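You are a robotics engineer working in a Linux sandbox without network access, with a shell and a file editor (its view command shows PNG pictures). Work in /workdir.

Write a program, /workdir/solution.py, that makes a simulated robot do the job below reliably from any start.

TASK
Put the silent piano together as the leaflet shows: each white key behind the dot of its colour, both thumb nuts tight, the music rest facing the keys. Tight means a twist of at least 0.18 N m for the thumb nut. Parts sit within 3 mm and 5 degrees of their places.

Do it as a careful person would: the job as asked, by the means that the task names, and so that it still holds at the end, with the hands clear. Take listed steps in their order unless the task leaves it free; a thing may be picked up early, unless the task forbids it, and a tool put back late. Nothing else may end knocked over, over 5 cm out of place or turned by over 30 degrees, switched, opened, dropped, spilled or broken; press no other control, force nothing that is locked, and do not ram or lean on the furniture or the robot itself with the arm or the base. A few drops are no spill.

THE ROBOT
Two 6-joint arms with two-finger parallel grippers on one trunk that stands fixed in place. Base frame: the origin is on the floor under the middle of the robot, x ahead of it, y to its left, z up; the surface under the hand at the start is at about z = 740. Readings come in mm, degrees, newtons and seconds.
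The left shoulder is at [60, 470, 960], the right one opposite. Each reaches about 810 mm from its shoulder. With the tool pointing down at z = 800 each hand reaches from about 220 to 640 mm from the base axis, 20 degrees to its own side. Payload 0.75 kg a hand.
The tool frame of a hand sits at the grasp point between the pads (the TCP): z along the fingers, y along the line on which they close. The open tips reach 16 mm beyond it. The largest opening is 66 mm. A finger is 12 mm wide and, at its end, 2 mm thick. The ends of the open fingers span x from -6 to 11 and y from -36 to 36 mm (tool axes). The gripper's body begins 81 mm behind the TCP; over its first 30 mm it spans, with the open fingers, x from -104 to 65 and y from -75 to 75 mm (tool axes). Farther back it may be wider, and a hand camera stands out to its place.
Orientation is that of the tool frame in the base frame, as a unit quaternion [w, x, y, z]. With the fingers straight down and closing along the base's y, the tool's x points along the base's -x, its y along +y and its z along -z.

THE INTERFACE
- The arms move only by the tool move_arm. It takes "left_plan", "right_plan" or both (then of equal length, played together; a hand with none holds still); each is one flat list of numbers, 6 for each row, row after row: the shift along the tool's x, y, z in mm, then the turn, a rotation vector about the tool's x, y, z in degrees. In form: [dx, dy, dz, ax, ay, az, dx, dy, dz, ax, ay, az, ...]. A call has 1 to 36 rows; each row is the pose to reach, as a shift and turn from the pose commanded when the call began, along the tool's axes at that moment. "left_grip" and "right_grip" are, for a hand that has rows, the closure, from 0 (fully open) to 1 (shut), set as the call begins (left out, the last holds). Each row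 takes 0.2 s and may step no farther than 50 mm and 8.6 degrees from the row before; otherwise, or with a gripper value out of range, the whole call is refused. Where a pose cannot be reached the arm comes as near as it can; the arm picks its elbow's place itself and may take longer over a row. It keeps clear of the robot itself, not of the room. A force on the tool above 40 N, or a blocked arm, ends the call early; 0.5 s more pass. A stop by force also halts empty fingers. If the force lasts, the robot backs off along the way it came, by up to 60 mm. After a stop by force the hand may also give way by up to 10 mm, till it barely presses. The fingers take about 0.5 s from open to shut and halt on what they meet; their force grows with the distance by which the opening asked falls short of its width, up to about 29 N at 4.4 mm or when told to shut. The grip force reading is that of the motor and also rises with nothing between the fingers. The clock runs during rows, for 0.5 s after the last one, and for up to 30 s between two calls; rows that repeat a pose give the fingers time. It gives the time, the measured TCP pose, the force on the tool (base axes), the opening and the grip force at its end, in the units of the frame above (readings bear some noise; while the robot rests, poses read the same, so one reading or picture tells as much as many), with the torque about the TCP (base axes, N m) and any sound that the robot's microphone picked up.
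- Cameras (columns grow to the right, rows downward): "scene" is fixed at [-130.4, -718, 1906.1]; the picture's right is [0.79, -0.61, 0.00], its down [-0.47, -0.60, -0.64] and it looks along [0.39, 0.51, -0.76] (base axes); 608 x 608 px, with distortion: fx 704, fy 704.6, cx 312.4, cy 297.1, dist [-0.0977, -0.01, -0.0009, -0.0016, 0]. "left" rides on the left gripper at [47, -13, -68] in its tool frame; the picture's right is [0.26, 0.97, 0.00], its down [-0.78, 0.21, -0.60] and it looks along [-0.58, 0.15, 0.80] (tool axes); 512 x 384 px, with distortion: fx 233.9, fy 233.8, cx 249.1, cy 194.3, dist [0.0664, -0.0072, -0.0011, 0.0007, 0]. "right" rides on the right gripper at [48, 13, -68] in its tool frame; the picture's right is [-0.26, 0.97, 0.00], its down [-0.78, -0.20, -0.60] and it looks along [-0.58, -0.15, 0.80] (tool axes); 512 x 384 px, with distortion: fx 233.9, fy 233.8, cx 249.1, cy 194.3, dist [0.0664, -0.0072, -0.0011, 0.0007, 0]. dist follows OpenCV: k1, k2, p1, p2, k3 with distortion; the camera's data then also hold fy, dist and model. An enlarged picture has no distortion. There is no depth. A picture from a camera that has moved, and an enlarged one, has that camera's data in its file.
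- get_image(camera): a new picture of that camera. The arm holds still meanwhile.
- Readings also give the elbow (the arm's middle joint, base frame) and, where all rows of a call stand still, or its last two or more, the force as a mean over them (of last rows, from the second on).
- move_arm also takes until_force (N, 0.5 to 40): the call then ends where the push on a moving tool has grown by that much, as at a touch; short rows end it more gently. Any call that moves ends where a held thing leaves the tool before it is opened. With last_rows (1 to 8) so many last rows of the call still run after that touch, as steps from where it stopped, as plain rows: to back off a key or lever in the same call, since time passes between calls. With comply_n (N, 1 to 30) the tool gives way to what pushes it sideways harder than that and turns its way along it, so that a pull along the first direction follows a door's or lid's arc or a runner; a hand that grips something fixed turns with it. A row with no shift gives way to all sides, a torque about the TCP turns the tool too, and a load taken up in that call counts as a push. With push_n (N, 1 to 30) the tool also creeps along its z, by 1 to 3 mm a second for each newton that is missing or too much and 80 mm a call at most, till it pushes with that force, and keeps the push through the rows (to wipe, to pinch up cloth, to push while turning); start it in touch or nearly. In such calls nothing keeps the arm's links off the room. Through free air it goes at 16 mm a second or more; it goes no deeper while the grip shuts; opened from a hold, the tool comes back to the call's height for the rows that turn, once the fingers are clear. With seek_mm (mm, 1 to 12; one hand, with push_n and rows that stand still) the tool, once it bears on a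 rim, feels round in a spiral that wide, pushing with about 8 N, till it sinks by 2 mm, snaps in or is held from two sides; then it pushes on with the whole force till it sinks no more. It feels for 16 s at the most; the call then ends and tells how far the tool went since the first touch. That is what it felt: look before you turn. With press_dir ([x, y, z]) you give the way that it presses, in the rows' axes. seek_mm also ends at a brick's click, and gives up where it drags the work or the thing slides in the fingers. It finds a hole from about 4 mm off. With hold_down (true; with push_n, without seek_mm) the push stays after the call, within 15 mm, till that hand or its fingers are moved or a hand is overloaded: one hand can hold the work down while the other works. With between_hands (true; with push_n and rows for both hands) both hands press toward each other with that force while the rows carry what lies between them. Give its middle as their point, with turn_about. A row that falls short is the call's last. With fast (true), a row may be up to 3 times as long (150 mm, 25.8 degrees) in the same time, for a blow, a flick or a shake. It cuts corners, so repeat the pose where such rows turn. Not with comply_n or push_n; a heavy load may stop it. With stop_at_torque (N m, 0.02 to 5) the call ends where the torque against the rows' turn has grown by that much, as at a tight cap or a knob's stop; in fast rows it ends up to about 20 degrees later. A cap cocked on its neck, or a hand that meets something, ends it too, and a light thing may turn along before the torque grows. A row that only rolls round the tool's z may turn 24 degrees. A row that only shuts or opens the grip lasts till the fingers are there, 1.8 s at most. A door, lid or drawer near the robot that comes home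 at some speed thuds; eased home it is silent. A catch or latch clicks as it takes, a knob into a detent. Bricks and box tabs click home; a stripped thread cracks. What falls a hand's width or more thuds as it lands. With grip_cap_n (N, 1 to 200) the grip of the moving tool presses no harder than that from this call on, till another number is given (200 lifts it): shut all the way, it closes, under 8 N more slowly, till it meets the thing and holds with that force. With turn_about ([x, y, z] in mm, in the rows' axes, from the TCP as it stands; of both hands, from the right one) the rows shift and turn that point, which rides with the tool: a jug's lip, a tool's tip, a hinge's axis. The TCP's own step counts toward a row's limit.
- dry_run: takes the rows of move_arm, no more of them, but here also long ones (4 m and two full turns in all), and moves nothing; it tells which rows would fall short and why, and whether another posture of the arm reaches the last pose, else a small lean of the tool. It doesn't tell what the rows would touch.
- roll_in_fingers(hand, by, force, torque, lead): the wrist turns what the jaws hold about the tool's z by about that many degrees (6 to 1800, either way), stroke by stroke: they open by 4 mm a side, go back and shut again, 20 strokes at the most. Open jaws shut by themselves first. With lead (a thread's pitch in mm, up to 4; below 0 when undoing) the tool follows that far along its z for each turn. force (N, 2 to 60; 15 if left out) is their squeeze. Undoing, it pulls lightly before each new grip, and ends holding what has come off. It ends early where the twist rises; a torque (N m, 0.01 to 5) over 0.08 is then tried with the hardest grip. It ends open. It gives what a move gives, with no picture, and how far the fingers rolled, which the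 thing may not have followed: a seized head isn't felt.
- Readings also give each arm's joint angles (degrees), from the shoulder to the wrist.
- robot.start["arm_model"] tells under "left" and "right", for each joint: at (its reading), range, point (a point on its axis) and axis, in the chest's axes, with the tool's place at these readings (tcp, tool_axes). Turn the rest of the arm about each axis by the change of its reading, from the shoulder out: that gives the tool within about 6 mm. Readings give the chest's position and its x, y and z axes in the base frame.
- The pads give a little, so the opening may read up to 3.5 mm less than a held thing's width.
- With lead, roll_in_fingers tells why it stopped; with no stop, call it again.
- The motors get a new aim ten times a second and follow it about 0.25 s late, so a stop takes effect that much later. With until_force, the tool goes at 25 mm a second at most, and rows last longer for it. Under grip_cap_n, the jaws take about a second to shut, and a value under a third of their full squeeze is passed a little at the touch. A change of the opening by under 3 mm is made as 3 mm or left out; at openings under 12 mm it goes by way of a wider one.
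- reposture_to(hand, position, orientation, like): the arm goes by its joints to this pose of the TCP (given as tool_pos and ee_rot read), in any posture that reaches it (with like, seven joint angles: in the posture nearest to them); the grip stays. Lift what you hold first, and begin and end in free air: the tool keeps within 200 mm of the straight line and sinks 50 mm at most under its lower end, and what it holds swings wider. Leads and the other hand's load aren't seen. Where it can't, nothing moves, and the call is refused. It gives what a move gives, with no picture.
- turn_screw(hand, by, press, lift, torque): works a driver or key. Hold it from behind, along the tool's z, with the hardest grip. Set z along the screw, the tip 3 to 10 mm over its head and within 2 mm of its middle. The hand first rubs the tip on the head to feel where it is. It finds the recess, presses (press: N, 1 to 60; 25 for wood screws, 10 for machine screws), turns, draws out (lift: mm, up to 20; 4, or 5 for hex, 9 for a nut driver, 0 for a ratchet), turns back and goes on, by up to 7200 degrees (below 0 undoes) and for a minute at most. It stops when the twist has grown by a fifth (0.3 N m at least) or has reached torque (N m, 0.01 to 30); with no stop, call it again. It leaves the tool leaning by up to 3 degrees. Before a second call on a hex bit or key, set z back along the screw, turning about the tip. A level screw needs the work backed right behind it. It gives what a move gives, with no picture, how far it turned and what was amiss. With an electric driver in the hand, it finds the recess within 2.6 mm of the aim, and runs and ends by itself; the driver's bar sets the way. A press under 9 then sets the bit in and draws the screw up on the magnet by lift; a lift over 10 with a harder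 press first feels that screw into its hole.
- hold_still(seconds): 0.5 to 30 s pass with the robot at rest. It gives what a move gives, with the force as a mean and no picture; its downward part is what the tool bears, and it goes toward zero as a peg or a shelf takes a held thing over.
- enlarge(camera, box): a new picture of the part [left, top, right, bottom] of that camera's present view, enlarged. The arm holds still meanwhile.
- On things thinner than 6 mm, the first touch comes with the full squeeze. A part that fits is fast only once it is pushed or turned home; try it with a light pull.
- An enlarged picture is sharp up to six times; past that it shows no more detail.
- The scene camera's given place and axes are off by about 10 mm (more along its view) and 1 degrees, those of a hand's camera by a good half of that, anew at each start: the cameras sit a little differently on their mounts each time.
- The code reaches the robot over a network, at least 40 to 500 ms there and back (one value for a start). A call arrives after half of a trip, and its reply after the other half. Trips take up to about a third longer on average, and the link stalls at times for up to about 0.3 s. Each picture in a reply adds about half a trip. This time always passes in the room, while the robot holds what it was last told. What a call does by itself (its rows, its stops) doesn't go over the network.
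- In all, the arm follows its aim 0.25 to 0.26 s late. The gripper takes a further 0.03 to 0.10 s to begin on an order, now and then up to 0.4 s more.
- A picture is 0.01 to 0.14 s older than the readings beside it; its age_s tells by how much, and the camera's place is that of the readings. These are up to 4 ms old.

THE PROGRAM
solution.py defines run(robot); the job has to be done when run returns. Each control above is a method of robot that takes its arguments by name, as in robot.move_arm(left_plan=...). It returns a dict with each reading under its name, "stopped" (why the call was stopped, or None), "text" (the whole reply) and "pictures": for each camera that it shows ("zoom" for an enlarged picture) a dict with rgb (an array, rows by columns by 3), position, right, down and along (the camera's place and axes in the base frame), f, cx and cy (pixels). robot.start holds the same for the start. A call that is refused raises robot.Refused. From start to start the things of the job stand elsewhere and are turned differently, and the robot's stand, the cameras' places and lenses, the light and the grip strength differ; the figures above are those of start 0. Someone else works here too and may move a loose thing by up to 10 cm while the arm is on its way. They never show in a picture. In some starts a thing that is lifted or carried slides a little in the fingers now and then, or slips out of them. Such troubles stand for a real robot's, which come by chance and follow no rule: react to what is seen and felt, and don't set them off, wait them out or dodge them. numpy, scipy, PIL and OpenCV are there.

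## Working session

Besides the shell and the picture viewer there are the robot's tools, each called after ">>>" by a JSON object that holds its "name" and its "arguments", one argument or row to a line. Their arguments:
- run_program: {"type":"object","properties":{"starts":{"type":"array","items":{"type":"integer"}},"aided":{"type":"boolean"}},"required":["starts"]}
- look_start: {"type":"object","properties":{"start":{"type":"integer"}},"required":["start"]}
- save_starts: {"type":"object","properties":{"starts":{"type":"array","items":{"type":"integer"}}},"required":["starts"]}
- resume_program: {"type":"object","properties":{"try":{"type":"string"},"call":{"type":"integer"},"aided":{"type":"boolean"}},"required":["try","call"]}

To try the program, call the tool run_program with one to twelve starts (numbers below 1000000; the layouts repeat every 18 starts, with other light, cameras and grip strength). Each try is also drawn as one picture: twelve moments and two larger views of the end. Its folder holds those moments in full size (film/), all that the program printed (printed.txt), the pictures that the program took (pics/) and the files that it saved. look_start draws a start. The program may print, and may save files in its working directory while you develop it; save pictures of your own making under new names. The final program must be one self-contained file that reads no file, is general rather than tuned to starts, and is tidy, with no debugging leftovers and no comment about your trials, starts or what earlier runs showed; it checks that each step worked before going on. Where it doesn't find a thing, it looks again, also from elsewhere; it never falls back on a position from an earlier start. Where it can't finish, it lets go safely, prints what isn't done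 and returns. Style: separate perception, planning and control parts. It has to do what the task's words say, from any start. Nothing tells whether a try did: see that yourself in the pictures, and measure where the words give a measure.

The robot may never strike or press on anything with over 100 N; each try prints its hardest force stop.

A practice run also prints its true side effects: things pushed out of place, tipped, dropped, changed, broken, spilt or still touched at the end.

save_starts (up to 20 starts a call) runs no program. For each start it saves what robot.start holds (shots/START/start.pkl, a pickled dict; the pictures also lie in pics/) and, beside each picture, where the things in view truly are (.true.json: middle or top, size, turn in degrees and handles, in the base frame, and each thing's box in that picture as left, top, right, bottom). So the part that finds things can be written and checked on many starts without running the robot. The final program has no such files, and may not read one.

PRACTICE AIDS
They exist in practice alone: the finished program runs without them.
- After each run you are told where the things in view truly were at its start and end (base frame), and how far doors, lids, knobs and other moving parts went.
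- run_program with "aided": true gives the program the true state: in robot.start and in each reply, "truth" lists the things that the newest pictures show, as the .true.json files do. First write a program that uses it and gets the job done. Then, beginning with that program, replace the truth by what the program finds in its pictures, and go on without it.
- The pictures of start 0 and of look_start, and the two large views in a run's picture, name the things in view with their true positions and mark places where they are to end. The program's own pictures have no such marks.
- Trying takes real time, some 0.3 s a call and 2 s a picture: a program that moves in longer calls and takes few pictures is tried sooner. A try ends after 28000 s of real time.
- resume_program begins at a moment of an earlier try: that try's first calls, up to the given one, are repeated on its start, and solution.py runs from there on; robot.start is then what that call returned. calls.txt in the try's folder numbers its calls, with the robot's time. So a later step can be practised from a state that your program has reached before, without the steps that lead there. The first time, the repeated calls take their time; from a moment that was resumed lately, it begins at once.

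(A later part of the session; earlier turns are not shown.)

>>> {"name": "run_program", "arguments": {
  "starts": [0,1,2,3,4,5,6,7,8,9,10,11],
  "aided": true
}}

```text
start 0: the program did not end by itself; ended at 1180 s after 499 calls; force stops 0; side effects: none; picture: runs/014_start0/film.png
truly, at the start (base frame, mm): key bed middle [433.0, 51.0, 772.0], turned -84.0 degrees; red dot key middle [433.0, 425.0, 747.0], turned -89.0 degrees; black key middle [450.0, -223.0, 753.0], turned -89.0 degrees; orange dot key middle [418.0, 217.0, 747.0], turned -90.0 degrees; black key middle [537.0, -269.0, 753.0], turned -90.0 degrees; yellow dot key middle [418.0, 327.0, 747.0], turned -90.0 degrees; green dot key middle [460.0, -166.0, 747.0], turned -90.0 degrees; black key middle [459.0, -314.0, 753.0], turned -93.0 degrees; teal dot key middle [488.0, 553.0, 747.0], turned -123.0 degrees; black key middle [442.0, -347.0, 753.0], turned -90.0 degrees; blue dot key middle [438.0, -119.0, 747.0], turned -93.0 degrees; black key middle [472.0, -431.0, 753.0], turned -108.0 degrees; purple dot key middle [459.0, 374.0, 747.0], turned -89.0 degrees; pink dot key middle [469.0, 272.0, 747.0], turned -86.0 degrees; key rail middle [228.0, 420.0, 752.0], turned 82.0 degrees; music rest middle [284.0, -289.0, 782.0], turned -117.0 degrees
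truly, at the end (base frame, mm): key bed middle [433.0, 52.0, 772.0], turned -84.0 degrees; red dot key middle [434.0, 134.0, 771.0], turned -84.0 degrees; black key middle [468.0, 32.0, 777.0], turned -85.0 degrees; orange dot key middle [436.0, 111.0, 771.0], turned -84.0 degrees; black key middle [513.0, -194.0, 746.0], turned 85.0 degrees; yellow dot key middle [438.0, 88.0, 771.0], turned -84.0 degrees; green dot key middle [440.0, 64.0, 771.0], turned -84.0 degrees; black key middle [459.0, 128.0, 777.0], turned -85.0 degrees; teal dot key middle [443.0, 41.0, 771.0], turned -84.0 degrees; black key middle [462.0, 99.0, 777.0], turned -84.0 degrees; blue dot key middle [445.0, 17.0, 771.0], turned -84.0 degrees; black key middle [471.0, 5.0, 777.0], turned -85.0 degrees; purple dot key middle [447.0, -6.0, 771.0], turned -84.0 degrees; pink dot key middle [450.0, -30.0, 771.0], turned -84.0 degrees; key rail middle [228.0, 420.0, 752.0], turned 82.0 degrees; music rest middle [284.0, -289.0, 782.0], turned -117.0 degrees

start 1: the program ran to its end; ended at 3804 s after 1363 calls; force stops 0; side effects: none; picture: runs/014_start1/film.png
truly, at the start (base frame, mm): key bed middle [519.0, -164.0, 772.0], turned -91.0 degrees; red dot key middle [517.0, 227.0, 747.0], turned -94.0 degrees; black key middle [576.0, -418.0, 753.0], turned -87.0 degrees; orange dot key middle [533.0, 9.0, 747.0], turned -87.0 degrees; black key middle [569.0, -462.0, 753.0], turned -91.0 degrees; yellow dot key middle [563.0, 117.0, 747.0], turned -92.0 degrees; green dot key middle [575.0, -363.0, 747.0], turned -95.0 degrees; black key middle [518.0, -497.0, 753.0], turned -87.0 degrees; teal dot key middle [578.0, 314.0, 747.0], turned -84.0 degrees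; black key middle [569.0, -539.0, 753.0], turned -92.0 degrees; blue dot key middle [518.0, -315.0, 747.0], turned -90.0 degrees; black key middle [554.0, -600.0, 753.0], turned -82.0 degrees; purple dot key middle [534.0, 169.0, 747.0], turned -94.0 degrees; pink dot key middle [501.0, 60.0, 747.0], turned -93.0 degrees; key rail middle [322.0, 37.0, 752.0], turned -95.0 degrees; music rest middle [355.0, -501.0, 782.0], turned -60.0 degrees
truly, at the end (base frame, mm): key bed middle [519.0, -164.0, 772.0], turned -91.0 degrees; red dot key middle [529.0, -82.0, 771.0], turned -90.0 degrees; black key middle [552.0, -215.0, 777.0], turned -90.0 degrees; orange dot key middle [529.0, -106.0, 771.0], turned -91.0 degrees; black key middle [552.0, -188.0, 777.0], turned -91.0 degrees; yellow dot key middle [528.0, -129.0, 771.0], turned -91.0 degrees; green dot key middle [528.0, -153.0, 771.0], turned -90.0 degrees; black key middle [519.0, -501.0, 753.0], turned -88.0 degrees; teal dot key middle [528.0, -176.0, 771.0], turned -91.0 degrees; black key middle [569.0, -539.0, 753.0], turned -92.0 degrees; blue dot key middle [528.0, -199.0, 771.0], turned -91.0 degrees; black key middle [553.0, -119.0, 777.0], turned -91.0 degrees; purple dot key middle [528.0, -223.0, 771.0], turned -91.0 degrees; pink dot key middle [527.0, -247.0, 771.0], turned -90.0 degrees; key rail middle [322.0, 37.0, 752.0], turned -95.0 degrees; music rest middle [355.0, -501.0, 782.0], turned -60.0 degrees
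survey 150; white 590; black FAILED (2 left) the key bed is not to be seen 2348; rail FAILED (1 left) the key bed is not to be seen 3754
real 11771 cpu 910 pics 533

start 2: the program ran to its end; ended at 4878 s after 1511 calls; force stops 0; side effects: none; picture: runs/014_start2/film.png
truly, at the start (base frame, mm): key bed middle [487.0, 10.0, 772.0], turned -89.0 degrees; red dot key middle [554.0, 399.0, 747.0], turned -101.0 degrees; black key middle [542.0, -268.0, 753.0], turned -90.0 degrees; orange dot key middle [575.0, 179.0, 747.0], turned -92.0 degrees; black key middle [543.0, -312.0, 753.0], turned -90.0 degrees; yellow dot key middle [516.0, 285.0, 747.0], turned -89.0 degrees; green dot key middle [515.0, -229.0, 747.0], turned -87.0 degrees; black key middle [543.0, -349.0, 753.0], turned -95.0 degrees; teal dot key middle [445.0, 540.0, 747.0], turned 96.0 degrees; black key middle [487.0, -402.0, 753.0], turned -96.0 degrees; blue dot key middle [532.0, -150.0, 747.0], turned -93.0 degrees; black key middle [578.0, -469.0, 753.0], turned -96.0 degrees; purple dot key middle [509.0, 330.0, 747.0], turned -90.0 degrees; pink dot key middle [629.0, 230.0, 747.0], turned -89.0 degrees; key rail middle [340.0, 302.0, 752.0], turned -93.0 degrees; music rest middle [334.0, -342.0, 782.0], turned -81.0 degrees
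truly, at the end (base frame, mm): key bed middle [487.0, 10.0, 772.0], turned -89.0 degrees; red dot key middle [494.0, 92.0, 771.0], turned -89.0 degrees; black key middle [521.0, -40.0, 777.0], turned -89.0 degrees; orange dot key middle [494.0, 68.0, 771.0], turned -89.0 degrees; black key middle [521.0, -13.0, 777.0], turned -88.0 degrees; yellow dot key middle [495.0, 45.0, 771.0], turned -89.0 degrees; green dot key middle [495.0, 22.0, 771.0], turned -89.0 degrees; black key middle [411.0, -173.0, 753.0], turned 98.0 degrees; teal dot key middle [496.0, -2.0, 771.0], turned -88.0 degrees; black key middle [520.0, 14.0, 777.0], turned -89.0 degrees; blue dot key middle [496.0, -25.0, 771.0], turned -88.0 degrees; black key middle [519.0, 55.0, 777.0], turned -89.0 degrees; purple dot key middle [497.0, -49.0, 771.0], turned -88.0 degrees; pink dot key middle [498.0, -73.0, 771.0], turned -88.0 degrees; key rail middle [530.0, 11.0, 796.0], turned -89.0 degrees; music rest middle [532.0, 11.0, 840.0], turned -89.0 degrees
survey 140; white 576; black FAILED (1 left) the black key is not to be seen 2469; rail 2511; nut FAILED (2 left) the key bed is not to be seen 4156; rest 4870
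real 14647 cpu 1058 pics 586

start 3: the program did not end by itself; ended at 692 s after 278 calls; force stops 0; side effects: none; picture: runs/014_start3/film.png
truly, at the start (base frame, mm): key bed middle [365.0, -41.0, 772.0], turned -86.0 degrees; red dot key middle [433.0, 327.0, 747.0], turned -88.0 degrees; black key middle [379.0, -326.0, 753.0], turned -89.0 degrees; orange dot key middle [408.0, 136.0, 747.0], turned -90.0 degrees; black key middle [445.0, -373.0, 753.0], turned -89.0 degrees; yellow dot key middle [430.0, 236.0, 747.0], turned -91.0 degrees; green dot key middle [435.0, -276.0, 747.0], turned -88.0 degrees; black key middle [422.0, -405.0, 753.0], turned -88.0 degrees; teal dot key middle [541.0, 385.0, 747.0], turned -97.0 degrees; black key middle [455.0, -446.0, 753.0], turned -91.0 degrees; blue dot key middle [427.0, -222.0, 747.0], turned -91.0 degrees; black key middle [567.0, -491.0, 753.0], turned -94.0 degrees; purple dot key middle [417.0, 281.0, 747.0], turned -90.0 degrees; pink dot key middle [426.0, 179.0, 747.0], turned -90.0 degrees; key rail middle [241.0, 233.0, 752.0], turned -94.0 degrees; music rest middle [258.0, -447.0, 782.0], turned -75.0 degrees
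truly, at the end (base frame, mm): key bed middle [365.0, -41.0, 772.0], turned -86.0 degrees; red dot key middle [368.0, 42.0, 771.0], turned -86.0 degrees; black key middle [383.0, -345.0, 746.0], turned 83.0 degrees; orange dot key middle [370.0, 19.0, 771.0], turned -86.0 degrees; black key middle [395.0, 7.0, 777.0], turned -86.0 degrees; yellow dot key middle [372.0, -5.0, 771.0], turned -86.0 degrees; green dot key middle [373.0, -28.0, 771.0], turned -86.0 degrees; black key middle [422.0, -405.0, 753.0], turned -88.0 degrees; teal dot key middle [374.0, -52.0, 771.0], turned -86.0 degrees; black key middle [455.0, -446.0, 753.0], turned -91.0 degrees; blue dot key middle [376.0, -76.0, 771.0], turned -86.0 degrees; black key middle [567.0, -491.0, 753.0], turned -94.0 degrees; purple dot key middle [378.0, -99.0, 771.0], turned -86.0 degrees; pink dot key middle [379.0, -122.0, 771.0], turned -86.0 degrees; key rail middle [241.0, 233.0, 752.0], turned -94.0 degrees; music rest middle [258.0, -447.0, 782.0], turned -75.0 degrees

start 4: the program ran to its end; ended at 1428 s after 823 calls; force stops 0; side effects: none; picture: runs/014_start4/film.png
truly, at the start (base frame, mm): key bed middle [512.0, -149.0, 772.0], turned -86.0 degrees; red dot key middle [528.0, 262.0, 747.0], turned -90.0 degrees; black key middle [528.0, -423.0, 753.0], turned -95.0 degrees; orange dot key middle [518.0, 17.0, 747.0], turned -90.0 degrees; black key middle [498.0, -469.0, 753.0], turned -91.0 degrees; yellow dot key middle [513.0, 137.0, 747.0], turned -93.0 degrees; green dot key middle [492.0, -364.0, 747.0], turned -87.0 degrees; black key middle [532.0, -508.0, 753.0], turned -91.0 degrees; teal dot key middle [591.0, 333.0, 747.0], turned 79.0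 degrees; black key middle [537.0, -551.0, 753.0], turned -92.0 degrees; blue dot key middle [518.0, -315.0, 747.0], turned -90.0 degrees; black key middle [622.0, -624.0, 753.0], turned -66.0 degrees; purple dot key middle [518.0, 181.0, 747.0], turned -90.0 degrees; pink dot key middle [535.0, 71.0, 747.0], turned -95.0 degrees; key rail middle [349.0, 197.0, 752.0], turned -95.0 degrees; music rest middle [374.0, -576.0, 782.0], turned -72.0 degrees
truly, at the end (base frame, mm): key bed middle [509.0, -147.0, 772.0], turned -85.0 degrees; red dot key middle [509.0, -64.0, 771.0], turned -85.0 degrees; black key middle [544.0, -167.0, 777.0], turned -85.0 degrees; orange dot key middle [512.0, -88.0, 771.0], turned -85.0 degrees; black key middle [537.0, -100.0, 777.0], turned -85.0 degrees; yellow dot key middle [514.0, -111.0, 771.0], turned -85.0 degrees; green dot key middle [516.0, -134.0, 771.0], turned -85.0 degrees; black key middle [535.0, -72.0, 777.0], turned -85.0 degrees; teal dot key middle [518.0, -158.0, 771.0], turned -85.0 degrees; black key middle [546.0, -194.0, 777.0], turned -85.0 degrees; blue dot key middle [520.0, -181.0, 771.0], turned -85.0 degrees; black key middle [541.0, -141.0, 777.0], turned -85.0 degrees; purple dot key middle [522.0, -205.0, 771.0], turned -85.0 degrees; pink dot key middle [525.0, -228.0, 771.0], turned -85.0 degrees; key rail middle [550.0, -142.0, 796.0], turned -85.0 degrees; music rest middle [553.0, -142.0, 840.0], turned -85.0 degrees
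survey 125; white 539; black 803; rail 840; nut 1396; rest 1423
real 7279 cpu 138 pics 230

start 5: the program ran to its end; ended at 3639 s after 1211 calls; force stops 0; side effects: none; picture: runs/014_start5/film.png
truly, at the start (base frame, mm): key bed middle [495.0, -91.0, 772.0], turned -93.0 degrees; red dot key middle [523.0, 276.0, 747.0], turned -89.0 degrees; black key middle [605.0, -375.0, 753.0], turned -93.0 degrees; orange dot key middle [518.0, 67.0, 747.0], turned -90.0 degrees; black key middle [573.0, -411.0, 753.0], turned -92.0 degrees; yellow dot key middle [543.0, 175.0, 747.0], turned -86.0 degrees; green dot key middle [558.0, -320.0, 747.0], turned -91.0 degrees; black key middle [561.0, -463.0, 753.0], turned -89.0 degrees; teal dot key middle [677.0, 339.0, 747.0], turned -97.0 degrees; black key middle [566.0, -494.0, 753.0], turned -90.0 degrees; blue dot key middle [503.0, -250.0, 747.0], turned -90.0 degrees; black key middle [505.0, -561.0, 753.0], turned -108.0 degrees; purple dot key middle [518.0, 231.0, 747.0], turned -90.0 degrees; pink dot key middle [450.0, 120.0, 747.0], turned -86.0 degrees; key rail middle [342.0, 290.0, 752.0], turned 79.0 degrees; music rest middle [333.0, -448.0, 782.0], turned -95.0 degrees
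truly, at the end (base frame, mm): key bed middle [495.0, -91.0, 772.0], turned -93.0 degrees; red dot key middle [508.0, -10.0, 771.0], turned -94.0 degrees; black key middle [526.0, -117.0, 777.0], turned -94.0 degrees; orange dot key middle [507.0, -34.0, 771.0], turned -93.0 degrees; black key middle [528.0, -90.0, 777.0], turned -93.0 degrees; yellow dot key middle [505.0, -56.0, 771.0], turned -94.0 degrees; green dot key middle [504.0, -80.0, 771.0], turned -94.0 degrees; black key middle [561.0, -463.0, 753.0], turned -89.0 degrees; teal dot key middle [503.0, -104.0, 771.0], turned -94.0 degrees; black key middle [566.0, -494.0, 753.0], turned -90.0 degrees; blue dot key middle [501.0, -127.0, 771.0], turned -94.0 degrees; black key middle [506.0, -564.0, 753.0], turned -109.0 degrees; purple dot key middle [500.0, -150.0, 771.0], turned -93.0 degrees; pink dot key middle [498.0, -174.0, 771.0], turned -94.0 degrees; key rail middle [342.0, 290.0, 752.0], turned 79.0 degrees; music rest middle [333.0, -448.0, 782.0], turned -95.0 degrees
survey 130; white 548; black FAILED (3 left) the key bed is not to be seen 2093; rail FAILED (1 left) the key bed is not to be seen 3600
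real 11166 cpu 883 pics 487

start 6: the program did not end by itself; ended at 181 s after 67 calls; force stops 0; side effects: none; picture: runs/014_start6/film.png
truly, at the start (base frame, mm): key bed middle [361.0, 49.0, 772.0], turned 85.0 degrees; red dot key middle [439.0, 434.0, 747.0], turned -88.0 degrees; black key middle [447.0, -215.0, 753.0], turned -89.0 degrees; orange dot key middle [418.0, 217.0, 747.0], turned -90.0 degrees; black key middle [444.0, -260.0, 753.0], turned -97.0 degrees; yellow dot key middle [475.0, 322.0, 747.0], turned 92.0 degrees; green dot key middle [396.0, -179.0, 747.0], turned -91.0 degrees; black key middle [435.0, -308.0, 753.0], turned -95.0 degrees; teal dot key middle [413.0, 525.0, 747.0], turned -99.0 degrees; black key middle [419.0, -349.0, 753.0], turned -91.0 degrees; blue dot key middle [436.0, -131.0, 747.0], turned -87.0 degrees; black key middle [447.0, -407.0, 753.0], turned -77.0 degrees; purple dot key middle [412.0, 378.0, 747.0], turned -87.0 degrees; pink dot key middle [391.0, 266.0, 747.0], turned -85.0 degrees; key rail middle [255.0, 476.0, 752.0], turned 90.0 degrees; music rest middle [220.0, -331.0, 782.0], turned -87.0 degrees
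truly, at the end (base frame, mm): key bed middle [361.0, 49.0, 772.0], turned 85.0 degrees; red dot key middle [439.0, 434.0, 747.0], turned -88.0 degrees; black key middle [447.0, -215.0, 753.0], turned -89.0 degrees; orange dot key middle [418.0, 217.0, 747.0], turned -90.0 degrees; black key middle [444.0, -260.0, 753.0], turned -97.0 degrees; yellow dot key middle [475.0, 322.0, 747.0], turned 92.0 degrees; green dot key middle [396.0, -179.0, 747.0], turned -91.0 degrees; black key middle [435.0, -308.0, 753.0], turned -95.0 degrees; teal dot key middle [413.0, 525.0, 747.0], turned -99.0 degrees; black key middle [419.0, -349.0, 753.0], turned -91.0 degrees; blue dot key middle [436.0, -131.0, 747.0], turned -87.0 degrees; black key middle [447.0, -407.0, 753.0], turned -77.0 degrees; purple dot key middle [412.0, 378.0, 747.0], turned -87.0 degrees; pink dot key middle [391.0, 266.0, 747.0], turned -85.0 degrees; key rail middle [255.0, 476.0, 752.0], turned 90.0 degrees; music rest middle [220.0, -331.0, 782.0], turned -87.0 degrees

start 7: the program ran to its end; ended at 2083 s after 859 calls; force stops 0; side effects: none; picture: runs/014_start7/film.png
truly, at the start (base frame, mm): key bed middle [533.0, 51.0, 772.0], turned -87.0 degrees; red dot key middle [453.0, 428.0, 747.0], turned -92.0 degrees; black key middle [543.0, -227.0, 753.0], turned -93.0 degrees; orange dot key middle [507.0, 213.0, 747.0], turned -90.0 degrees; black key middle [583.0, -268.0, 753.0], turned -91.0 degrees; yellow dot key middle [534.0, 310.0, 747.0], turned -94.0 degrees; green dot key middle [518.0, -175.0, 747.0], turned -90.0 degrees; black key middle [565.0, -306.0, 753.0], turned -86.0 degrees; teal dot key middle [484.0, 579.0, 747.0], turned 145.0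 degrees; black key middle [542.0, -347.0, 753.0], turned -90.0 degrees; blue dot key middle [567.0, -119.0, 747.0], turned -89.0 degrees; black key middle [572.0, -415.0, 753.0], turned -101.0 degrees; purple dot key middle [524.0, 372.0, 747.0], turned -85.0 degrees; pink dot key middle [569.0, 259.0, 747.0], turned -89.0 degrees; key rail middle [353.0, 219.0, 752.0], turned -89.0 degrees; music rest middle [395.0, -277.0, 782.0], turned -80.0 degrees
truly, at the end (base frame, mm): key bed middle [533.0, 49.0, 772.0], turned -88.0 degrees; red dot key middle [539.0, 132.0, 771.0], turned -88.0 degrees; black key middle [564.0, 123.0, 777.0], turned -88.0 degrees; orange dot key middle [540.0, 108.0, 771.0], turned -88.0 degrees; black key middle [565.0, 95.0, 777.0], turned -88.0 degrees; yellow dot key middle [540.0, 85.0, 771.0], turned -88.0 degrees; green dot key middle [541.0, 61.0, 771.0], turned -88.0 degrees; black key middle [568.0, 0.0, 777.0], turned -88.0 degrees; teal dot key middle [542.0, 38.0, 771.0], turned -88.0 degrees; black key middle [567.0, 27.0, 777.0], turned -88.0 degrees; blue dot key middle [543.0, 14.0, 771.0], turned -88.0 degrees; black key middle [566.0, 54.0, 777.0], turned -88.0 degrees; purple dot key middle [544.0, -9.0, 771.0], turned -88.0 degrees; pink dot key middle [545.0, -33.0, 771.0], turned -88.0 degrees; key rail middle [576.0, 51.0, 796.0], turned -88.0 degrees; music rest middle [578.0, 51.0, 840.0], turned -88.0 degrees
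survey 163; white 519; black 915; rail 958; nut FAILED (1 left) the thumb nut doesn't get to its place 1981; rest 2076
real 8688 cpu 180 pics 248

start 8: the program did not end by itself; ended at 333 s after 148 calls; force stops 0; side effects: none; picture: runs/014_start8/film.png
truly, at the start (base frame, mm): key bed middle [462.0, -92.0, 772.0], turned -91.0 degrees; red dot key middle [547.0, 294.0, 747.0], turned -86.0 degrees; black key middle [495.0, -373.0, 753.0], turned -96.0 degrees; orange dot key middle [484.0, 66.0, 747.0], turned -87.0 degrees; black key middle [503.0, -417.0, 753.0], turned -92.0 degrees; yellow dot key middle [460.0, 184.0, 747.0], turned -91.0 degrees; green dot key middle [492.0, -324.0, 747.0], turned -92.0 degrees; black key middle [507.0, -452.0, 753.0], turned -92.0 degrees; teal dot key middle [453.0, 436.0, 747.0], turned 47.0 degrees; black key middle [522.0, -489.0, 753.0], turned -88.0 degrees; blue dot key middle [475.0, -253.0, 747.0], turned -85.0 degrees; black key middle [564.0, -575.0, 753.0], turned -97.0 degrees; purple dot key middle [504.0, 237.0, 747.0], turned -89.0 degrees; pink dot key middle [469.0, 125.0, 747.0], turned -86.0 degrees; key rail middle [264.0, 235.0, 752.0], turned -90.0 degrees; music rest middle [305.0, -514.0, 782.0], turned -108.0 degrees
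truly, at the end (base frame, mm): key bed middle [462.0, -92.0, 772.0], turned -91.0 degrees; red dot key middle [472.0, -10.0, 771.0], turned -91.0 degrees; black key middle [495.0, -373.0, 753.0], turned -96.0 degrees; orange dot key middle [530.0, 91.0, 747.0], turned -88.0 degrees; black key middle [503.0, -417.0, 753.0], turned -92.0 degrees; yellow dot key middle [471.0, -56.0, 771.0], turned -91.0 degrees; green dot key middle [470.0, -80.0, 771.0], turned -91.0 degrees; black key middle [507.0, -452.0, 753.0], turned -92.0 degrees; teal dot key middle [453.0, 436.0, 747.0], turned 47.0 degrees; black key middle [522.0, -489.0, 753.0], turned -88.0 degrees; blue dot key middle [470.0, -127.0, 771.0], turned -91.0 degrees; black key middle [564.0, -575.0, 753.0], turned -97.0 degrees; purple dot key middle [504.0, 237.0, 747.0], turned -89.0 degrees; pink dot key middle [469.0, 125.0, 747.0], turned -86.0 degrees; key rail middle [264.0, 235.0, 752.0], turned -90.0 degrees; music rest middle [305.0, -514.0, 782.0], turned -108.0 degrees

start 9: the program ran to its end; ended at 1818 s after 802 calls; force stops 0; side effects: none; picture: runs/014_start9/film.png
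truly, at the start (base frame, mm): key bed middle [532.0, -149.0, 772.0], turned -87.0 degrees; red dot key middle [514.0, 240.0, 747.0], turned -90.0 degrees; black key middle [552.0, -424.0, 753.0], turned -92.0 degrees; orange dot key middle [444.0, 32.0, 747.0], turned -84.0 degrees; black key middle [536.0, -464.0, 753.0], turned -90.0 degrees; yellow dot key middle [517.0, 128.0, 747.0], turned -90.0 degrees; green dot key middle [509.0, -380.0, 747.0], turned -93.0 degrees; black key middle [531.0, -513.0, 753.0], turned -87.0 degrees; teal dot key middle [509.0, 325.0, 747.0], turned -67.0 degrees; black key middle [519.0, -561.0, 753.0], turned -90.0 degrees; blue dot key middle [602.0, -324.0, 747.0], turned -95.0 degrees; black key middle [446.0, -613.0, 753.0], turned -98.0 degrees; purple dot key middle [563.0, 169.0, 747.0], turned -90.0 degrees; pink dot key middle [560.0, 86.0, 747.0], turned -89.0 degrees; key rail middle [343.0, 198.0, 752.0], turned -86.0 degrees; music rest middle [355.0, -489.0, 782.0], turned -95.0 degrees
truly, at the end (base frame, mm): key bed middle [507.0, -170.0, 772.0], turned -98.0 degrees; red dot key middle [527.0, -90.0, 771.0], turned -98.0 degrees; black key middle [541.0, -171.0, 777.0], turned -98.0 degrees; orange dot key middle [524.0, -113.0, 771.0], turned -98.0 degrees; black key middle [550.0, -103.0, 777.0], turned -98.0 degrees; yellow dot key middle [521.0, -136.0, 771.0], turned -98.0 degrees; green dot key middle [518.0, -159.0, 771.0], turned -98.0 degrees; black key middle [546.0, -130.0, 777.0], turned -98.0 degrees; teal dot key middle [514.0, -183.0, 771.0], turned -98.0 degrees; black key middle [537.0, -198.0, 777.0], turned -98.0 degrees; blue dot key middle [511.0, -206.0, 771.0], turned -98.0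 degrees; black key middle [533.0, -224.0, 777.0], turned -98.0 degrees; purple dot key middle [508.0, -229.0, 771.0], turned -98.0 degrees; pink dot key middle [504.0, -253.0, 771.0], turned -98.0 degrees; key rail middle [550.0, -175.0, 796.0], turned 82.0 degrees; music rest middle [355.0, -489.0, 782.0], turned -95.0 degrees
survey 196; white 785; black 1059; rail 1152; nut FAILED (2 left) the thumb nut doesn't get to its place 1802
real 7223 cpu 183 pics 245

start 10: the program did not end by itself; ended at 603 s after 334 calls; force stops 0; side effects: none; picture: runs/014_start10/film.png
truly, at the start (base frame, mm): key bed middle [402.0, -89.0, 772.0], turned -89.0 degrees; red dot key middle [447.0, 284.0, 747.0], turned -93.0 degrees; black key middle [478.0, -369.0, 753.0], turned -89.0 degrees; orange dot key middle [400.0, 68.0, 747.0], turned -93.0 degrees; black key middle [474.0, -411.0, 753.0], turned -90.0 degrees; yellow dot key middle [445.0, 182.0, 747.0], turned -93.0 degrees; green dot key middle [450.0, -324.0, 747.0], turned -94.0 degrees; black key middle [474.0, -453.0, 753.0], turned -95.0 degrees; teal dot key middle [443.0, 439.0, 747.0], turned 129.0 degrees; black key middle [443.0, -507.0, 753.0], turned -90.0 degrees; blue dot key middle [480.0, -253.0, 747.0], turned -87.0 degrees; black key middle [439.0, -555.0, 753.0], turned -99.0 degrees; purple dot key middle [418.0, 231.0, 747.0], turned -90.0 degrees; pink dot key middle [491.0, 124.0, 747.0], turned -94.0 degrees; key rail middle [224.0, 247.0, 752.0], turned -89.0 degrees; music rest middle [273.0, -464.0, 782.0], turned -109.0 degrees
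truly, at the end (base frame, mm): key bed middle [402.0, -89.0, 772.0], turned -89.0 degrees; red dot key middle [410.0, -7.0, 771.0], turned -89.0 degrees; black key middle [435.0, -44.0, 777.0], turned -89.0 degrees; orange dot key middle [410.0, -30.0, 771.0], turned -89.0 degrees; black key middle [435.0, -85.0, 777.0], turned -90.0 degrees; yellow dot key middle [410.0, -54.0, 771.0], turned -90.0 degrees; green dot key middle [411.0, -77.0, 771.0], turned -90.0 degrees; black key middle [436.0, -112.0, 777.0], turned -90.0 degrees; teal dot key middle [411.0, -101.0, 771.0], turned -89.0 degrees; black key middle [436.0, -139.0, 777.0], turned -89.0 degrees; blue dot key middle [412.0, -124.0, 771.0], turned -89.0 degrees; black key middle [435.0, -16.0, 777.0], turned -90.0 degrees; purple dot key middle [412.0, -148.0, 771.0], turned -89.0 degrees; pink dot key middle [412.0, -171.0, 771.0], turned -90.0 degrees; key rail middle [292.0, 261.0, 752.0], turned -93.0 degrees; music rest middle [273.0, -464.0, 782.0], turned -109.0 degrees

start 11: the program ran to its end; ended at 1476 s after 659 calls; force stops 0; side effects: none; picture: runs/014_start11/film.png
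truly, at the start (base frame, mm): key bed middle [361.0, -64.0, 772.0], turned -90.0 degrees; red dot key middle [436.0, 325.0, 747.0], turned -93.0 degrees; black key middle [432.0, -296.0, 753.0], turned -92.0 degrees; orange dot key middle [427.0, 90.0, 747.0], turned 88.0 degrees; black key middle [427.0, -349.0, 753.0], turned -102.0 degrees; yellow dot key middle [435.0, 231.0, 747.0], turned -90.0 degrees; green dot key middle [457.0, -259.0, 747.0], turned 90.0 degrees; black key middle [492.0, -404.0, 753.0], turned -90.0 degrees; teal dot key middle [329.0, 439.0, 747.0], turned -95.0 degrees; black key middle [422.0, -455.0, 753.0], turned -88.0 degrees; blue dot key middle [418.0, -215.0, 747.0], turned -90.0 degrees; black key middle [415.0, -541.0, 753.0], turned -84.0 degrees; purple dot key middle [418.0, 281.0, 747.0], turned -90.0 degrees; pink dot key middle [431.0, 159.0, 747.0], turned -92.0 degrees; key rail middle [248.0, 238.0, 752.0], turned -96.0 degrees; music rest middle [259.0, -443.0, 782.0], turned -100.0 degrees
truly, at the end (base frame, mm): key bed middle [361.0, -64.0, 772.0], turned -90.0 degrees; red dot key middle [370.0, 19.0, 771.0], turned -90.0 degrees; black key middle [394.0, -19.0, 777.0], turned -90.0 degrees; orange dot key middle [370.0, -5.0, 771.0], turned -90.0 degrees; black key middle [394.0, -60.0, 777.0], turned -90.0 degrees; yellow dot key middle [369.0, -28.0, 771.0], turned -90.0 degrees; green dot key middle [369.0, -52.0, 771.0], turned -90.0 degrees; black key middle [394.0, 9.0, 777.0], turned -90.0 degrees; teal dot key middle [370.0, -75.0, 771.0], turned -90.0 degrees; black key middle [394.0, -114.0, 777.0], turned -90.0 degrees; blue dot key middle [370.0, -99.0, 771.0], turned -90.0 degrees; black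 key middle [394.0, -87.0, 777.0], turned -90.0 degrees; purple dot key middle [369.0, -123.0, 771.0], turned -90.0 degrees; pink dot key middle [369.0, -146.0, 771.0], turned -89.0 degrees; key rail middle [404.0, -63.0, 796.0], turned -90.0 degrees; music rest middle [405.0, -63.0, 840.0], turned -90.0 degrees
survey 133; white 612; black 876; rail 949; nut FAILED (2 left) the thumb nut doesn't get to its place 1424; rest 1471
real 5247 cpu 166 pics 207
```

```bash
cd /workdir; for s in 0 1 2 3 4 5 6 7 8 9 10 11; do echo "== $s"; ls runs/014_start$s | tr '\n' ' '; echo; tail -c 400 runs/014_start$s/printed.txt; [ -f runs/014_start$s/notes.txt ] && grep -c . runs/014_start$s/notes.txt; done
```

```text
== 0
calls.txt film film.png notes.txt pics printed.txt solution.py 
454
== 1
calls.txt film film.png log.pkl notes.txt pics printed.txt solution.py 
survey 150; white 590; black FAILED (2 left) the key bed is not to be seen 2348; rail FAILED (1 left) the key bed is not to be seen 3754
real 11771 cpu 910 pics 533
852
== 2
calls.txt film film.png log.pkl notes.txt pics printed.txt solution.py 
survey 140; white 576; black FAILED (1 left) the black key is not to be seen 2469; rail 2511; nut FAILED (2 left) the key bed is not to be seen 4156; rest 4870
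real 14647 cpu 1058 pics 586
895
== 3
calls.txt film film.png notes.txt pics printed.txt solution.py 
248
== 4
calls.txt film film.png log.pkl notes.txt pics printed.txt solution.py 
survey 125; white 539; black 803; rail 840; nut 1396; rest 1423
real 7279 cpu 138 pics 230
835
== 5
calls.txt film film.png log.pkl notes.txt pics printed.txt solution.py 
survey 130; white 548; black FAILED (3 left) the key bed is not to be seen 2093; rail FAILED (1 left) the key bed is not to be seen 3600
real 11166 cpu 883 pics 487
689
== 6
calls.txt film film.png notes.txt pics printed.txt solution.py 
25
== 7
calls.txt film film.png log.pkl notes.txt pics printed.txt solution.py 
survey 163; white 519; black 915; rail 958; nut FAILED (1 left) the thumb nut doesn't get to its place 1981; rest 2076
real 8688 cpu 180 pics 248
808
== 8
calls.txt film film.png notes.txt pics printed.txt solution.py 
115
== 9
calls.txt film film.png log.pkl notes.txt pics printed.txt solution.py 
survey 196; white 785; black 1059; rail 1152; nut FAILED (2 left) the thumb nut doesn't get to its place 1802
real 7223 cpu 183 pics 245
774
== 10
calls.txt film film.png notes.txt pics printed.txt solution.py 
331
== 11
calls.txt film film.png log.pkl notes.txt pics printed.txt solution.py 
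survey 133; white 612; black 876; rail 949; nut FAILED (2 left) the thumb nut doesn't get to its place 1424; rest 1471
real 5247 cpu 166 pics 207
594
```

```bash
cd /workdir; free -m; cat /sys/fs/cgroup/memory.max /sys/fs/cgroup/memory.peak /sys/fs/cgroup/memory.events 2>/dev/null; dmesg 2>/dev/null | grep -i -E "oom|killed" | tail -8 | cut -c1-220; for s in 0 3 6 8 10; do echo "== $s"; ls -l --time-style=full-iso runs/014_start$s/notes.txt | cut -c25-; tail -3 runs/014_start$s/notes.txt | cut -c1-200; tail -1 runs/014_start$s/calls.txt | cut -c1-150; done
```

```text
               total        used        free      shared  buff/cache   available
Mem:            3984         300        3756          13         103        3684
Swap:              0           0           0
== 0
 35865 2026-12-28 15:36:05.313773121 +0000 runs/014_start0/notes.txt
[495 1166] FETCH black key right 0,54/22 yaw90 cost 0.7 at [ 503.78 -187.32] relay to [277. -84.]
[498 1178] TROUBLE in confirm the black key isn't where it was
[498 1178] RECOVER
499 1179.8 s move_arm
== 3
 19625 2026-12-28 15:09:23.781845044 +0000 runs/014_start3/notes.txt
[274 682] look right pic 92 doubt 0.47 missing ['black']
[276 688] look right pic 93 doubt 0.47 missing ['black']
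[278 691] look right pic 94 doubt 0.47 missing ['black']
278 691.6 s enlarge
== 6
 1275 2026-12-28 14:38:09.773929203 +0000 runs/014_start6/notes.txt
[62 165] look right pic 22 doubt 0.46 missing ['thumb']
[65 175] look left pic 23 doubt 0.40 missing ['thumb']
[67 181] look left pic 24 doubt 0.40 missing ['thumb']
67 180.8 s enlarge
== 8
 8934 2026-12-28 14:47:34.689903834 +0000 runs/014_start8/notes.txt
[143 315] FETCH orange key left 0,-52/0 yaw90 cost 1.4 at [496.29  66.79] relay to [291.05 -68.06]
[147 332] TROUBLE in confirm the orange key isn't where it was
[147 332] RECOVER
148 333.3 s move_arm
== 10
 26979 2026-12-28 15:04:02.621859467 +0000 runs/014_start10/notes.txt
[330 593] FETCH key rail left -55,0/12 yaw90 cost 2.1 at [223.17 247.15] relay to [277. 252.]
[333 602] TROUBLE in confirm the key rail isn't where it was
[333 602] RECOVER
334 603.4 s move_arm
```

```bash
cd /workdir; for s in 0 1 2 3 4 5 7 8 9 10 11; do echo "== $s"; grep -E "TROUBLE" runs/014_start$s/notes.txt | sed -E 's/^\[[0-9]+ ([0-9]+)\] TROUBLE in [a-z_]+/\1/' | cut -c1-90 | awk '{t=$1; $1=""; if($0==p){n++}else{if(p!="")print pt p (n>1?" x"n:""); p=$0; n=1; pt=t}} END{print pt p (n>1?" x"n:"")}' | head -22; done
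```

```text
== 0
230 the yellow key isn't where it was
256 the yellow key didn't go over its pins
304 the blue key didn't go over its pins x2
472 the purple key didn't go over its pins x2
518 the right arm was stopped in row 10 (right hand): the held thing left the tool; the co
600 the black key didn't go over its pins x3
730 the right arm was stopped in row 3 (right hand): the held thing left the tool; the com
842 the fingers didn't get down beside the black key
1011 the black key isn't where it was x3
== 1
155 the green key isn't where it was
577 the teal key didn't go over its pins
649 the black key isn't where it was
699 the black key didn't go over its pins x6
933 the key bed isn't where it was
1083 the key bed is not to be seen x18
== 2
556 the pink key didn't go over its pins
684 the black key didn't go over its pins
729 the right arm was stopped in row 20 (right hand): the held thing left the tool; the co
779 the black key isn't where it was
1120 the black key is not to be seen
1247 the black key isn't where it was x2
1568 the black key is not to be seen
1731 the black key isn't where it was x2
2068 the black key is not to be seen x3
2547 the key bed isn't where it was
2722 the key bed is not to be seen x12
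== 3
158 the fingers didn't get down beside the orange key
449 the fingers didn't get down beside the pink key
604 the right arm was stopped in row 6 (right hand): the held thing left the tool; the com
670 the black key isn't where it was
== 4
176 the green key didn't go over its pins
223 the fingers didn't get down beside the pink key x2
348 the left arm was stopped in row 6 (left hand): the held thing left the tool; the comma
358 the purple key isn't where it was
423 the teal key didn't go over its pins x2
468 the purple key didn't go over its pins
527 the red key didn't go over its pins
598 the black key didn't go over its pins x2
== 5
226 the fingers didn't get down beside the purple key
637 the key bed isn't where it was
799 the key bed is not to be seen x18
== 7
176 the fingers didn't get down beside the orange key
578 the black key didn't go over its pins
792 no free way for the right arm
1023 the fingers didn't get around the thumb nut
1412 the key bed isn't where it was x11
== 8
296 the fingers didn't get down beside the yellow key
332 the orange key isn't where it was
== 9
212 the fingers didn't get down beside the blue key x2
267 the right arm was stopped in row 5 (right hand): the held thing left the tool; the com
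279 the green key isn't where it was
363 the fingers didn't get down beside the pink key
414 the pink key didn't go over its pins
510 the fingers didn't get down beside the purple key x2
568 the purple key didn't go over its pins
644 the red key didn't go over its pins x3
999 the fingers didn't get down beside the black key
1115 the right arm was stopped in row 5 (right hand): the held thing left the tool; the co
1184 the key bed isn't where it was x9
1680 the right arm was stopped in row 3 (right hand): the held thing left the tool; the co
1709 the key bed isn't where it was x3
== 10
130 the fingers didn't get down beside the blue key
211 the orange key didn't go over its pins
284 the fingers didn't get down beside the pink key
602 the key rail isn't where it was
== 11
143 the fingers didn't get down beside the green key
271 the fingers didn't get down beside the orange key
355 the right arm was stopped in row 6 (right hand): the held thing left the tool; the com
376 the fingers didn't get down beside the blue key
472 the left arm was stopped in row 6 (left hand): the held thing left the tool; the comma
723 the black key isn't where it was
967 the key bed isn't where it was x12
```

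```bash
cd /workdir; for s in 1 4 9; do echo "== $s"; grep -B4 "didn't go over" runs/014_start$s/notes.txt | grep -v -E "^--|bed pic" | cut -c1-190 | head -32; done
```

```text
== 1
[262 574]   hold pic 83 [-0.01  0.05  0.13  0.13 -0.04 -0.04] n41 s1.00 d0.86
[262 574]   offsets [-0.85  0.15 22.27 -0.72  0.15 22.47]
[264 577]   hold pic 84 [ 0.04 -0.1   0.29 -0.56 -0.06 -0.24] n40 s0.93 d0.86
[264 577] TROUBLE in insert the teal key didn't go over its pins
[318 696]   hold pic 103 [ 0.    0.   -0.04  0.05  0.01  0.01] n41 s0.76 d0.32 n42 s0.78 d0.86 n42 s0.78 d0.86 n42 s0.78 d0.86 n42 s0.78 d0.86 - n42 s0.78 d0.86 n41 s0.76 d0.88 -
[318 696]   offsets [ 0.75  0.44 21.83  0.51  0.44 21.86]
[320 699]   hold pic 104 [ 0.04 -0.31  0.1  -0.57 -0.   -0.08] n32 s0.58 d0.33 n33 s0.59 d0.98 n33 s0.59 d0.99 n33 s0.59 d0.98 n33 s0.59 d0.98 - n33 s0.59 d0.98 n33 s0.59 d0.98 -
[320 699] TROUBLE in insert the black key didn't go over its pins
[326 708]   hold pic 106 [ 0.02 -0.04  0.07  0.06 -0.08 -0.01] n52 s0.95 d0.33
[326 708]   offsets [-0.88 -0.01 22.63 -1.02 -0.01 23.02]
[328 710]   hold pic 107 [-0.08 -0.44  0.12 -0.35 -0.02  0.07] n32 s0.59 d0.34 n32 s0.58 d1.03 n32 s0.58 d1.03 n32 s0.58 d1.03 n32 s0.58 d1.03 - n32 s0.58 d1.03 n32 s0.59 d1.03 -
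[328 710] TROUBLE in insert the black key didn't go over its pins
[334 718]   hold pic 109 [-0.03  0.04  0.12 -0.46  0.08  0.06] n58 s0.94 d0.32
[334 718]   offsets [-0.25  0.06 21.46 -0.43  0.06 20.93]
[336 720]   hold pic 110 [ 0.05 -0.38  0.19 -0.87 -0.   -0.1 ] n37 s0.60 d0.34 n38 s0.60 d1.03 n37 s0.60 d1.03 n37 s0.60 d1.03 n37 s0.60 d1.03 - n37 s0.60 d1.03 n37 s0.60 d1.03 n37 s0.60 d1.
[336 720] TROUBLE in insert the black key didn't go over its pins
[358 775]   hold pic 115 [ 0.03 -0.04 -0.05  0.16 -0.02 -0.02] n70 s1.00 d0.32
[358 775]   offsets [-0.62  0.35 22.2  -0.78  0.35 22.61]
[360 777]   hold pic 116 [-0.01 -0.18  0.02 -0.13 -0.   -0.04] n43 s0.61 d0.34 n43 s0.61 d1.04 n43 s0.61 d1.04 n43 s0.61 d1.03 - - n43 s0.61 d1.04 n43 s0.61 d1.04 -
[360 777] TROUBLE in insert the black key didn't go over its pins
[368 791]   hold pic 118 [ 0.03 -0.01  0.14 -0.13 -0.06 -0.01] n71 s1.00 d0.33
[368 791]   offsets [-0.54  0.8  24.55 -0.66  0.8  24.3 ]
[370 793]   hold pic 119 [-0.04 -0.07  0.28 -0.56  0.03  0.03] n63 s0.83 d0.34 n63 s0.83 d0.92 n62 s0.82 d0.92 n62 s0.82 d0.92 n62 s0.82 d0.92 - n62 s0.82 d0.92 n63 s0.83 d0.92 n64 s0.85 d0.
[370 793] TROUBLE in insert the black key didn't go over its pins
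[378 807]   hold pic 121 [-0.01  0.02  0.01 -0.05  0.02 -0.01] n49 s0.68 d0.35 n49 s0.68 d0.98 n49 s0.68 d0.97 n49 s0.68 d0.98 - - n49 s0.68 d0.98 n49 s0.68 d0.98 -
[378 807]   offsets [ 0.57 -0.77 21.05  0.75 -0.77 20.52]
[380 810]   hold pic 122 [-0.01 -0.07  0.13 -0.27  0.01 -0.04] n45 s0.65 d0.35 n45 s0.65 d1.03 n45 s0.65 d1.03 n45 s0.65 d1.03 - - n45 s0.65 d1.03 n45 s0.65 d1.03 -
[380 810] TROUBLE in insert the black key didn't go over its pins
== 4
[82 174]   hold pic 30 [ 0.02 -0.    0.06 -0.13 -0.    0.05] n115 s0.91 d0.14
[82 174]   offsets [-0.68 -0.19 22.01 -0.9  -0.19 21.72]
[84 176]   hold pic 31 [-0.05 -0.2   0.47 -0.57 -0.01 -0.04] n119 s0.92 d0.14
[84 176] TROUBLE in insert the green key didn't go over its pins
[223 420]   hold pic 73 [ 0.04 -0.02  0.02  0.05  0.    0.02] n108 s0.97 d0.14
[223 420]   offsets [ 0.04  1.06 22.52 -0.29  1.06 22.4 ]
[225 423]   hold pic 74 [-0.1  -0.47  0.77 -0.68 -0.   -0.1 ] n117 s0.99 d0.14
[225 423] TROUBLE in insert the teal key didn't go over its pins
[231 429]   hold pic 76 [ 0.03 -0.01  0.06 -0.05 -0.    0.02] n112 s0.98 d0.14
[231 429]   offsets [-0.09  0.39 21.58 -0.26  0.39 21.45]
[233 431]   hold pic 77 [ 0.03 -0.4   0.57 -0.48 -0.    0.02] n118 s1.00 d0.14
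[233 431] TROUBLE in insert the teal key didn't go over its pins
[258 466]   hold pic 85 [-0.08  0.01  0.01 -0.07  0.    0.08] n54 s0.96 d0.32
[258 466]   offsets [-0.53  0.57 22.32 -0.72  0.57 22.34]
[260 468]   hold pic 86 [ 0.12  0.39  3.4   3.4  -0.01 -0.24] n41 s0.52 d0.36 n53 s0.95 d1.01
[260 468] TROUBLE in insert the purple key didn't go over its pins
[295 525]   hold pic 97 [0.04 0.02 0.19 0.09 0.01 0.  ] n141 s0.99 d0.17
[295 525]   offsets [ 0.16  0.15 20.84 -0.07  0.15 20.89]
[297 527]   hold pic 98 [ 0.04  0.29  0.41  2.2  -0.02 -0.49] n150 s0.99 d0.18
[297 527] TROUBLE in insert the red key didn't go over its pins
[337 596]   hold pic 112 [ 0.01  0.01  0.06 -0.08  0.01  0.02] n100 s0.99 d0.15
[337 596]   offsets [-0.73 -0.03 21.72 -0.8  -0.03 21.85]
[339 598]   hold pic 113 [ 0.03 -0.05  0.09 -0.09  0.02  0.05] n94 s0.97 d0.16
[339 598] TROUBLE in insert the black key didn't go over its pins
[373 676]   hold pic 123 [ 0.03  0.01  0.05 -0.08  0.02  0.04] n116 s0.99 d0.15
[373 676]   offsets [-0.07 -0.02 21.41 -0.25 -0.02 21.22]
[375 678]   hold pic 124 [ 0.05 -0.02  0.07 -0.08  0.02  0.05] n109 s0.98 d0.15
[375 678] TROUBLE in insert the black key didn't go over its pins
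== 9
[164 411]   hold pic 55 [ 0.03 -0.02  0.09  0.03 -0.01  0.  ] n218 s0.97 d0.12
[164 411]   offsets [ 0.25  0.46 22.09  0.26  0.46 22.41]
[166 414]   hold pic 56 [ 0.57  0.88  7.56 10.19 -0.08 -0.8 ] - n210 s0.95 d0.24
[166 414] TROUBLE in insert the pink key didn't go over its pins
[241 566]   hold pic 78 [ 0.02  0.02  0.1  -0.16 -0.    0.02] n128 s1.00 d0.15
[241 566]   offsets [ 0.49  0.09 21.84  0.49  0.09 21.55]
[243 568]   hold pic 79 [-0.03 -0.08  0.33 -0.45 -0.   -0.1 ] n124 s1.00 d0.15
[243 568] TROUBLE in insert the purple key didn't go over its pins
[280 640]   hold pic 90 [ 0.02 -0.01  0.11  0.04  0.   -0.02] n140 s0.96 d0.16
[280 640]   offsets [-0.73  0.92 23.83 -0.61  0.92 24.22]
[282 644]   hold pic 91 [ 0.04 -0.33 -0.16  0.83  0.   -0.9 ] n148 s0.99 d0.18
[282 644] TROUBLE in insert the red key didn't go over its pins
[290 656]   hold pic 93 [ 0.01  0.02  0.24  0.09 -0.    0.08] n146 s0.99 d0.18
[290 656]   offsets [-0.79  0.81 21.71 -0.96  0.81 22.08]
[292 659]   hold pic 94 [-0.36 -0.51  3.63  1.9   0.07  2.32] - n114 s0.83 d0.45 n123 s0.81 d0.48 n111 s0.82 d0.43 - - n121 s0.80 d0.51 n123 s0.81 d0.52 n123 s0.81 d0.49
[292 659] TROUBLE in insert the red key didn't go over its pins
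[301 681]   hold pic 97 [ 0.02  0.03  0.1   0.05 -0.    0.01] n136 s0.94 d0.24
[301 681]   offsets [ 0.42  0.12 19.79  0.26  0.11 19.04]
[303 684]   hold pic 98 [-0.07  0.01  0.46  2.08 -0.   -0.21] n130 s0.94 d0.26
[303 684] TROUBLE in insert the red key didn't go over its pins
```

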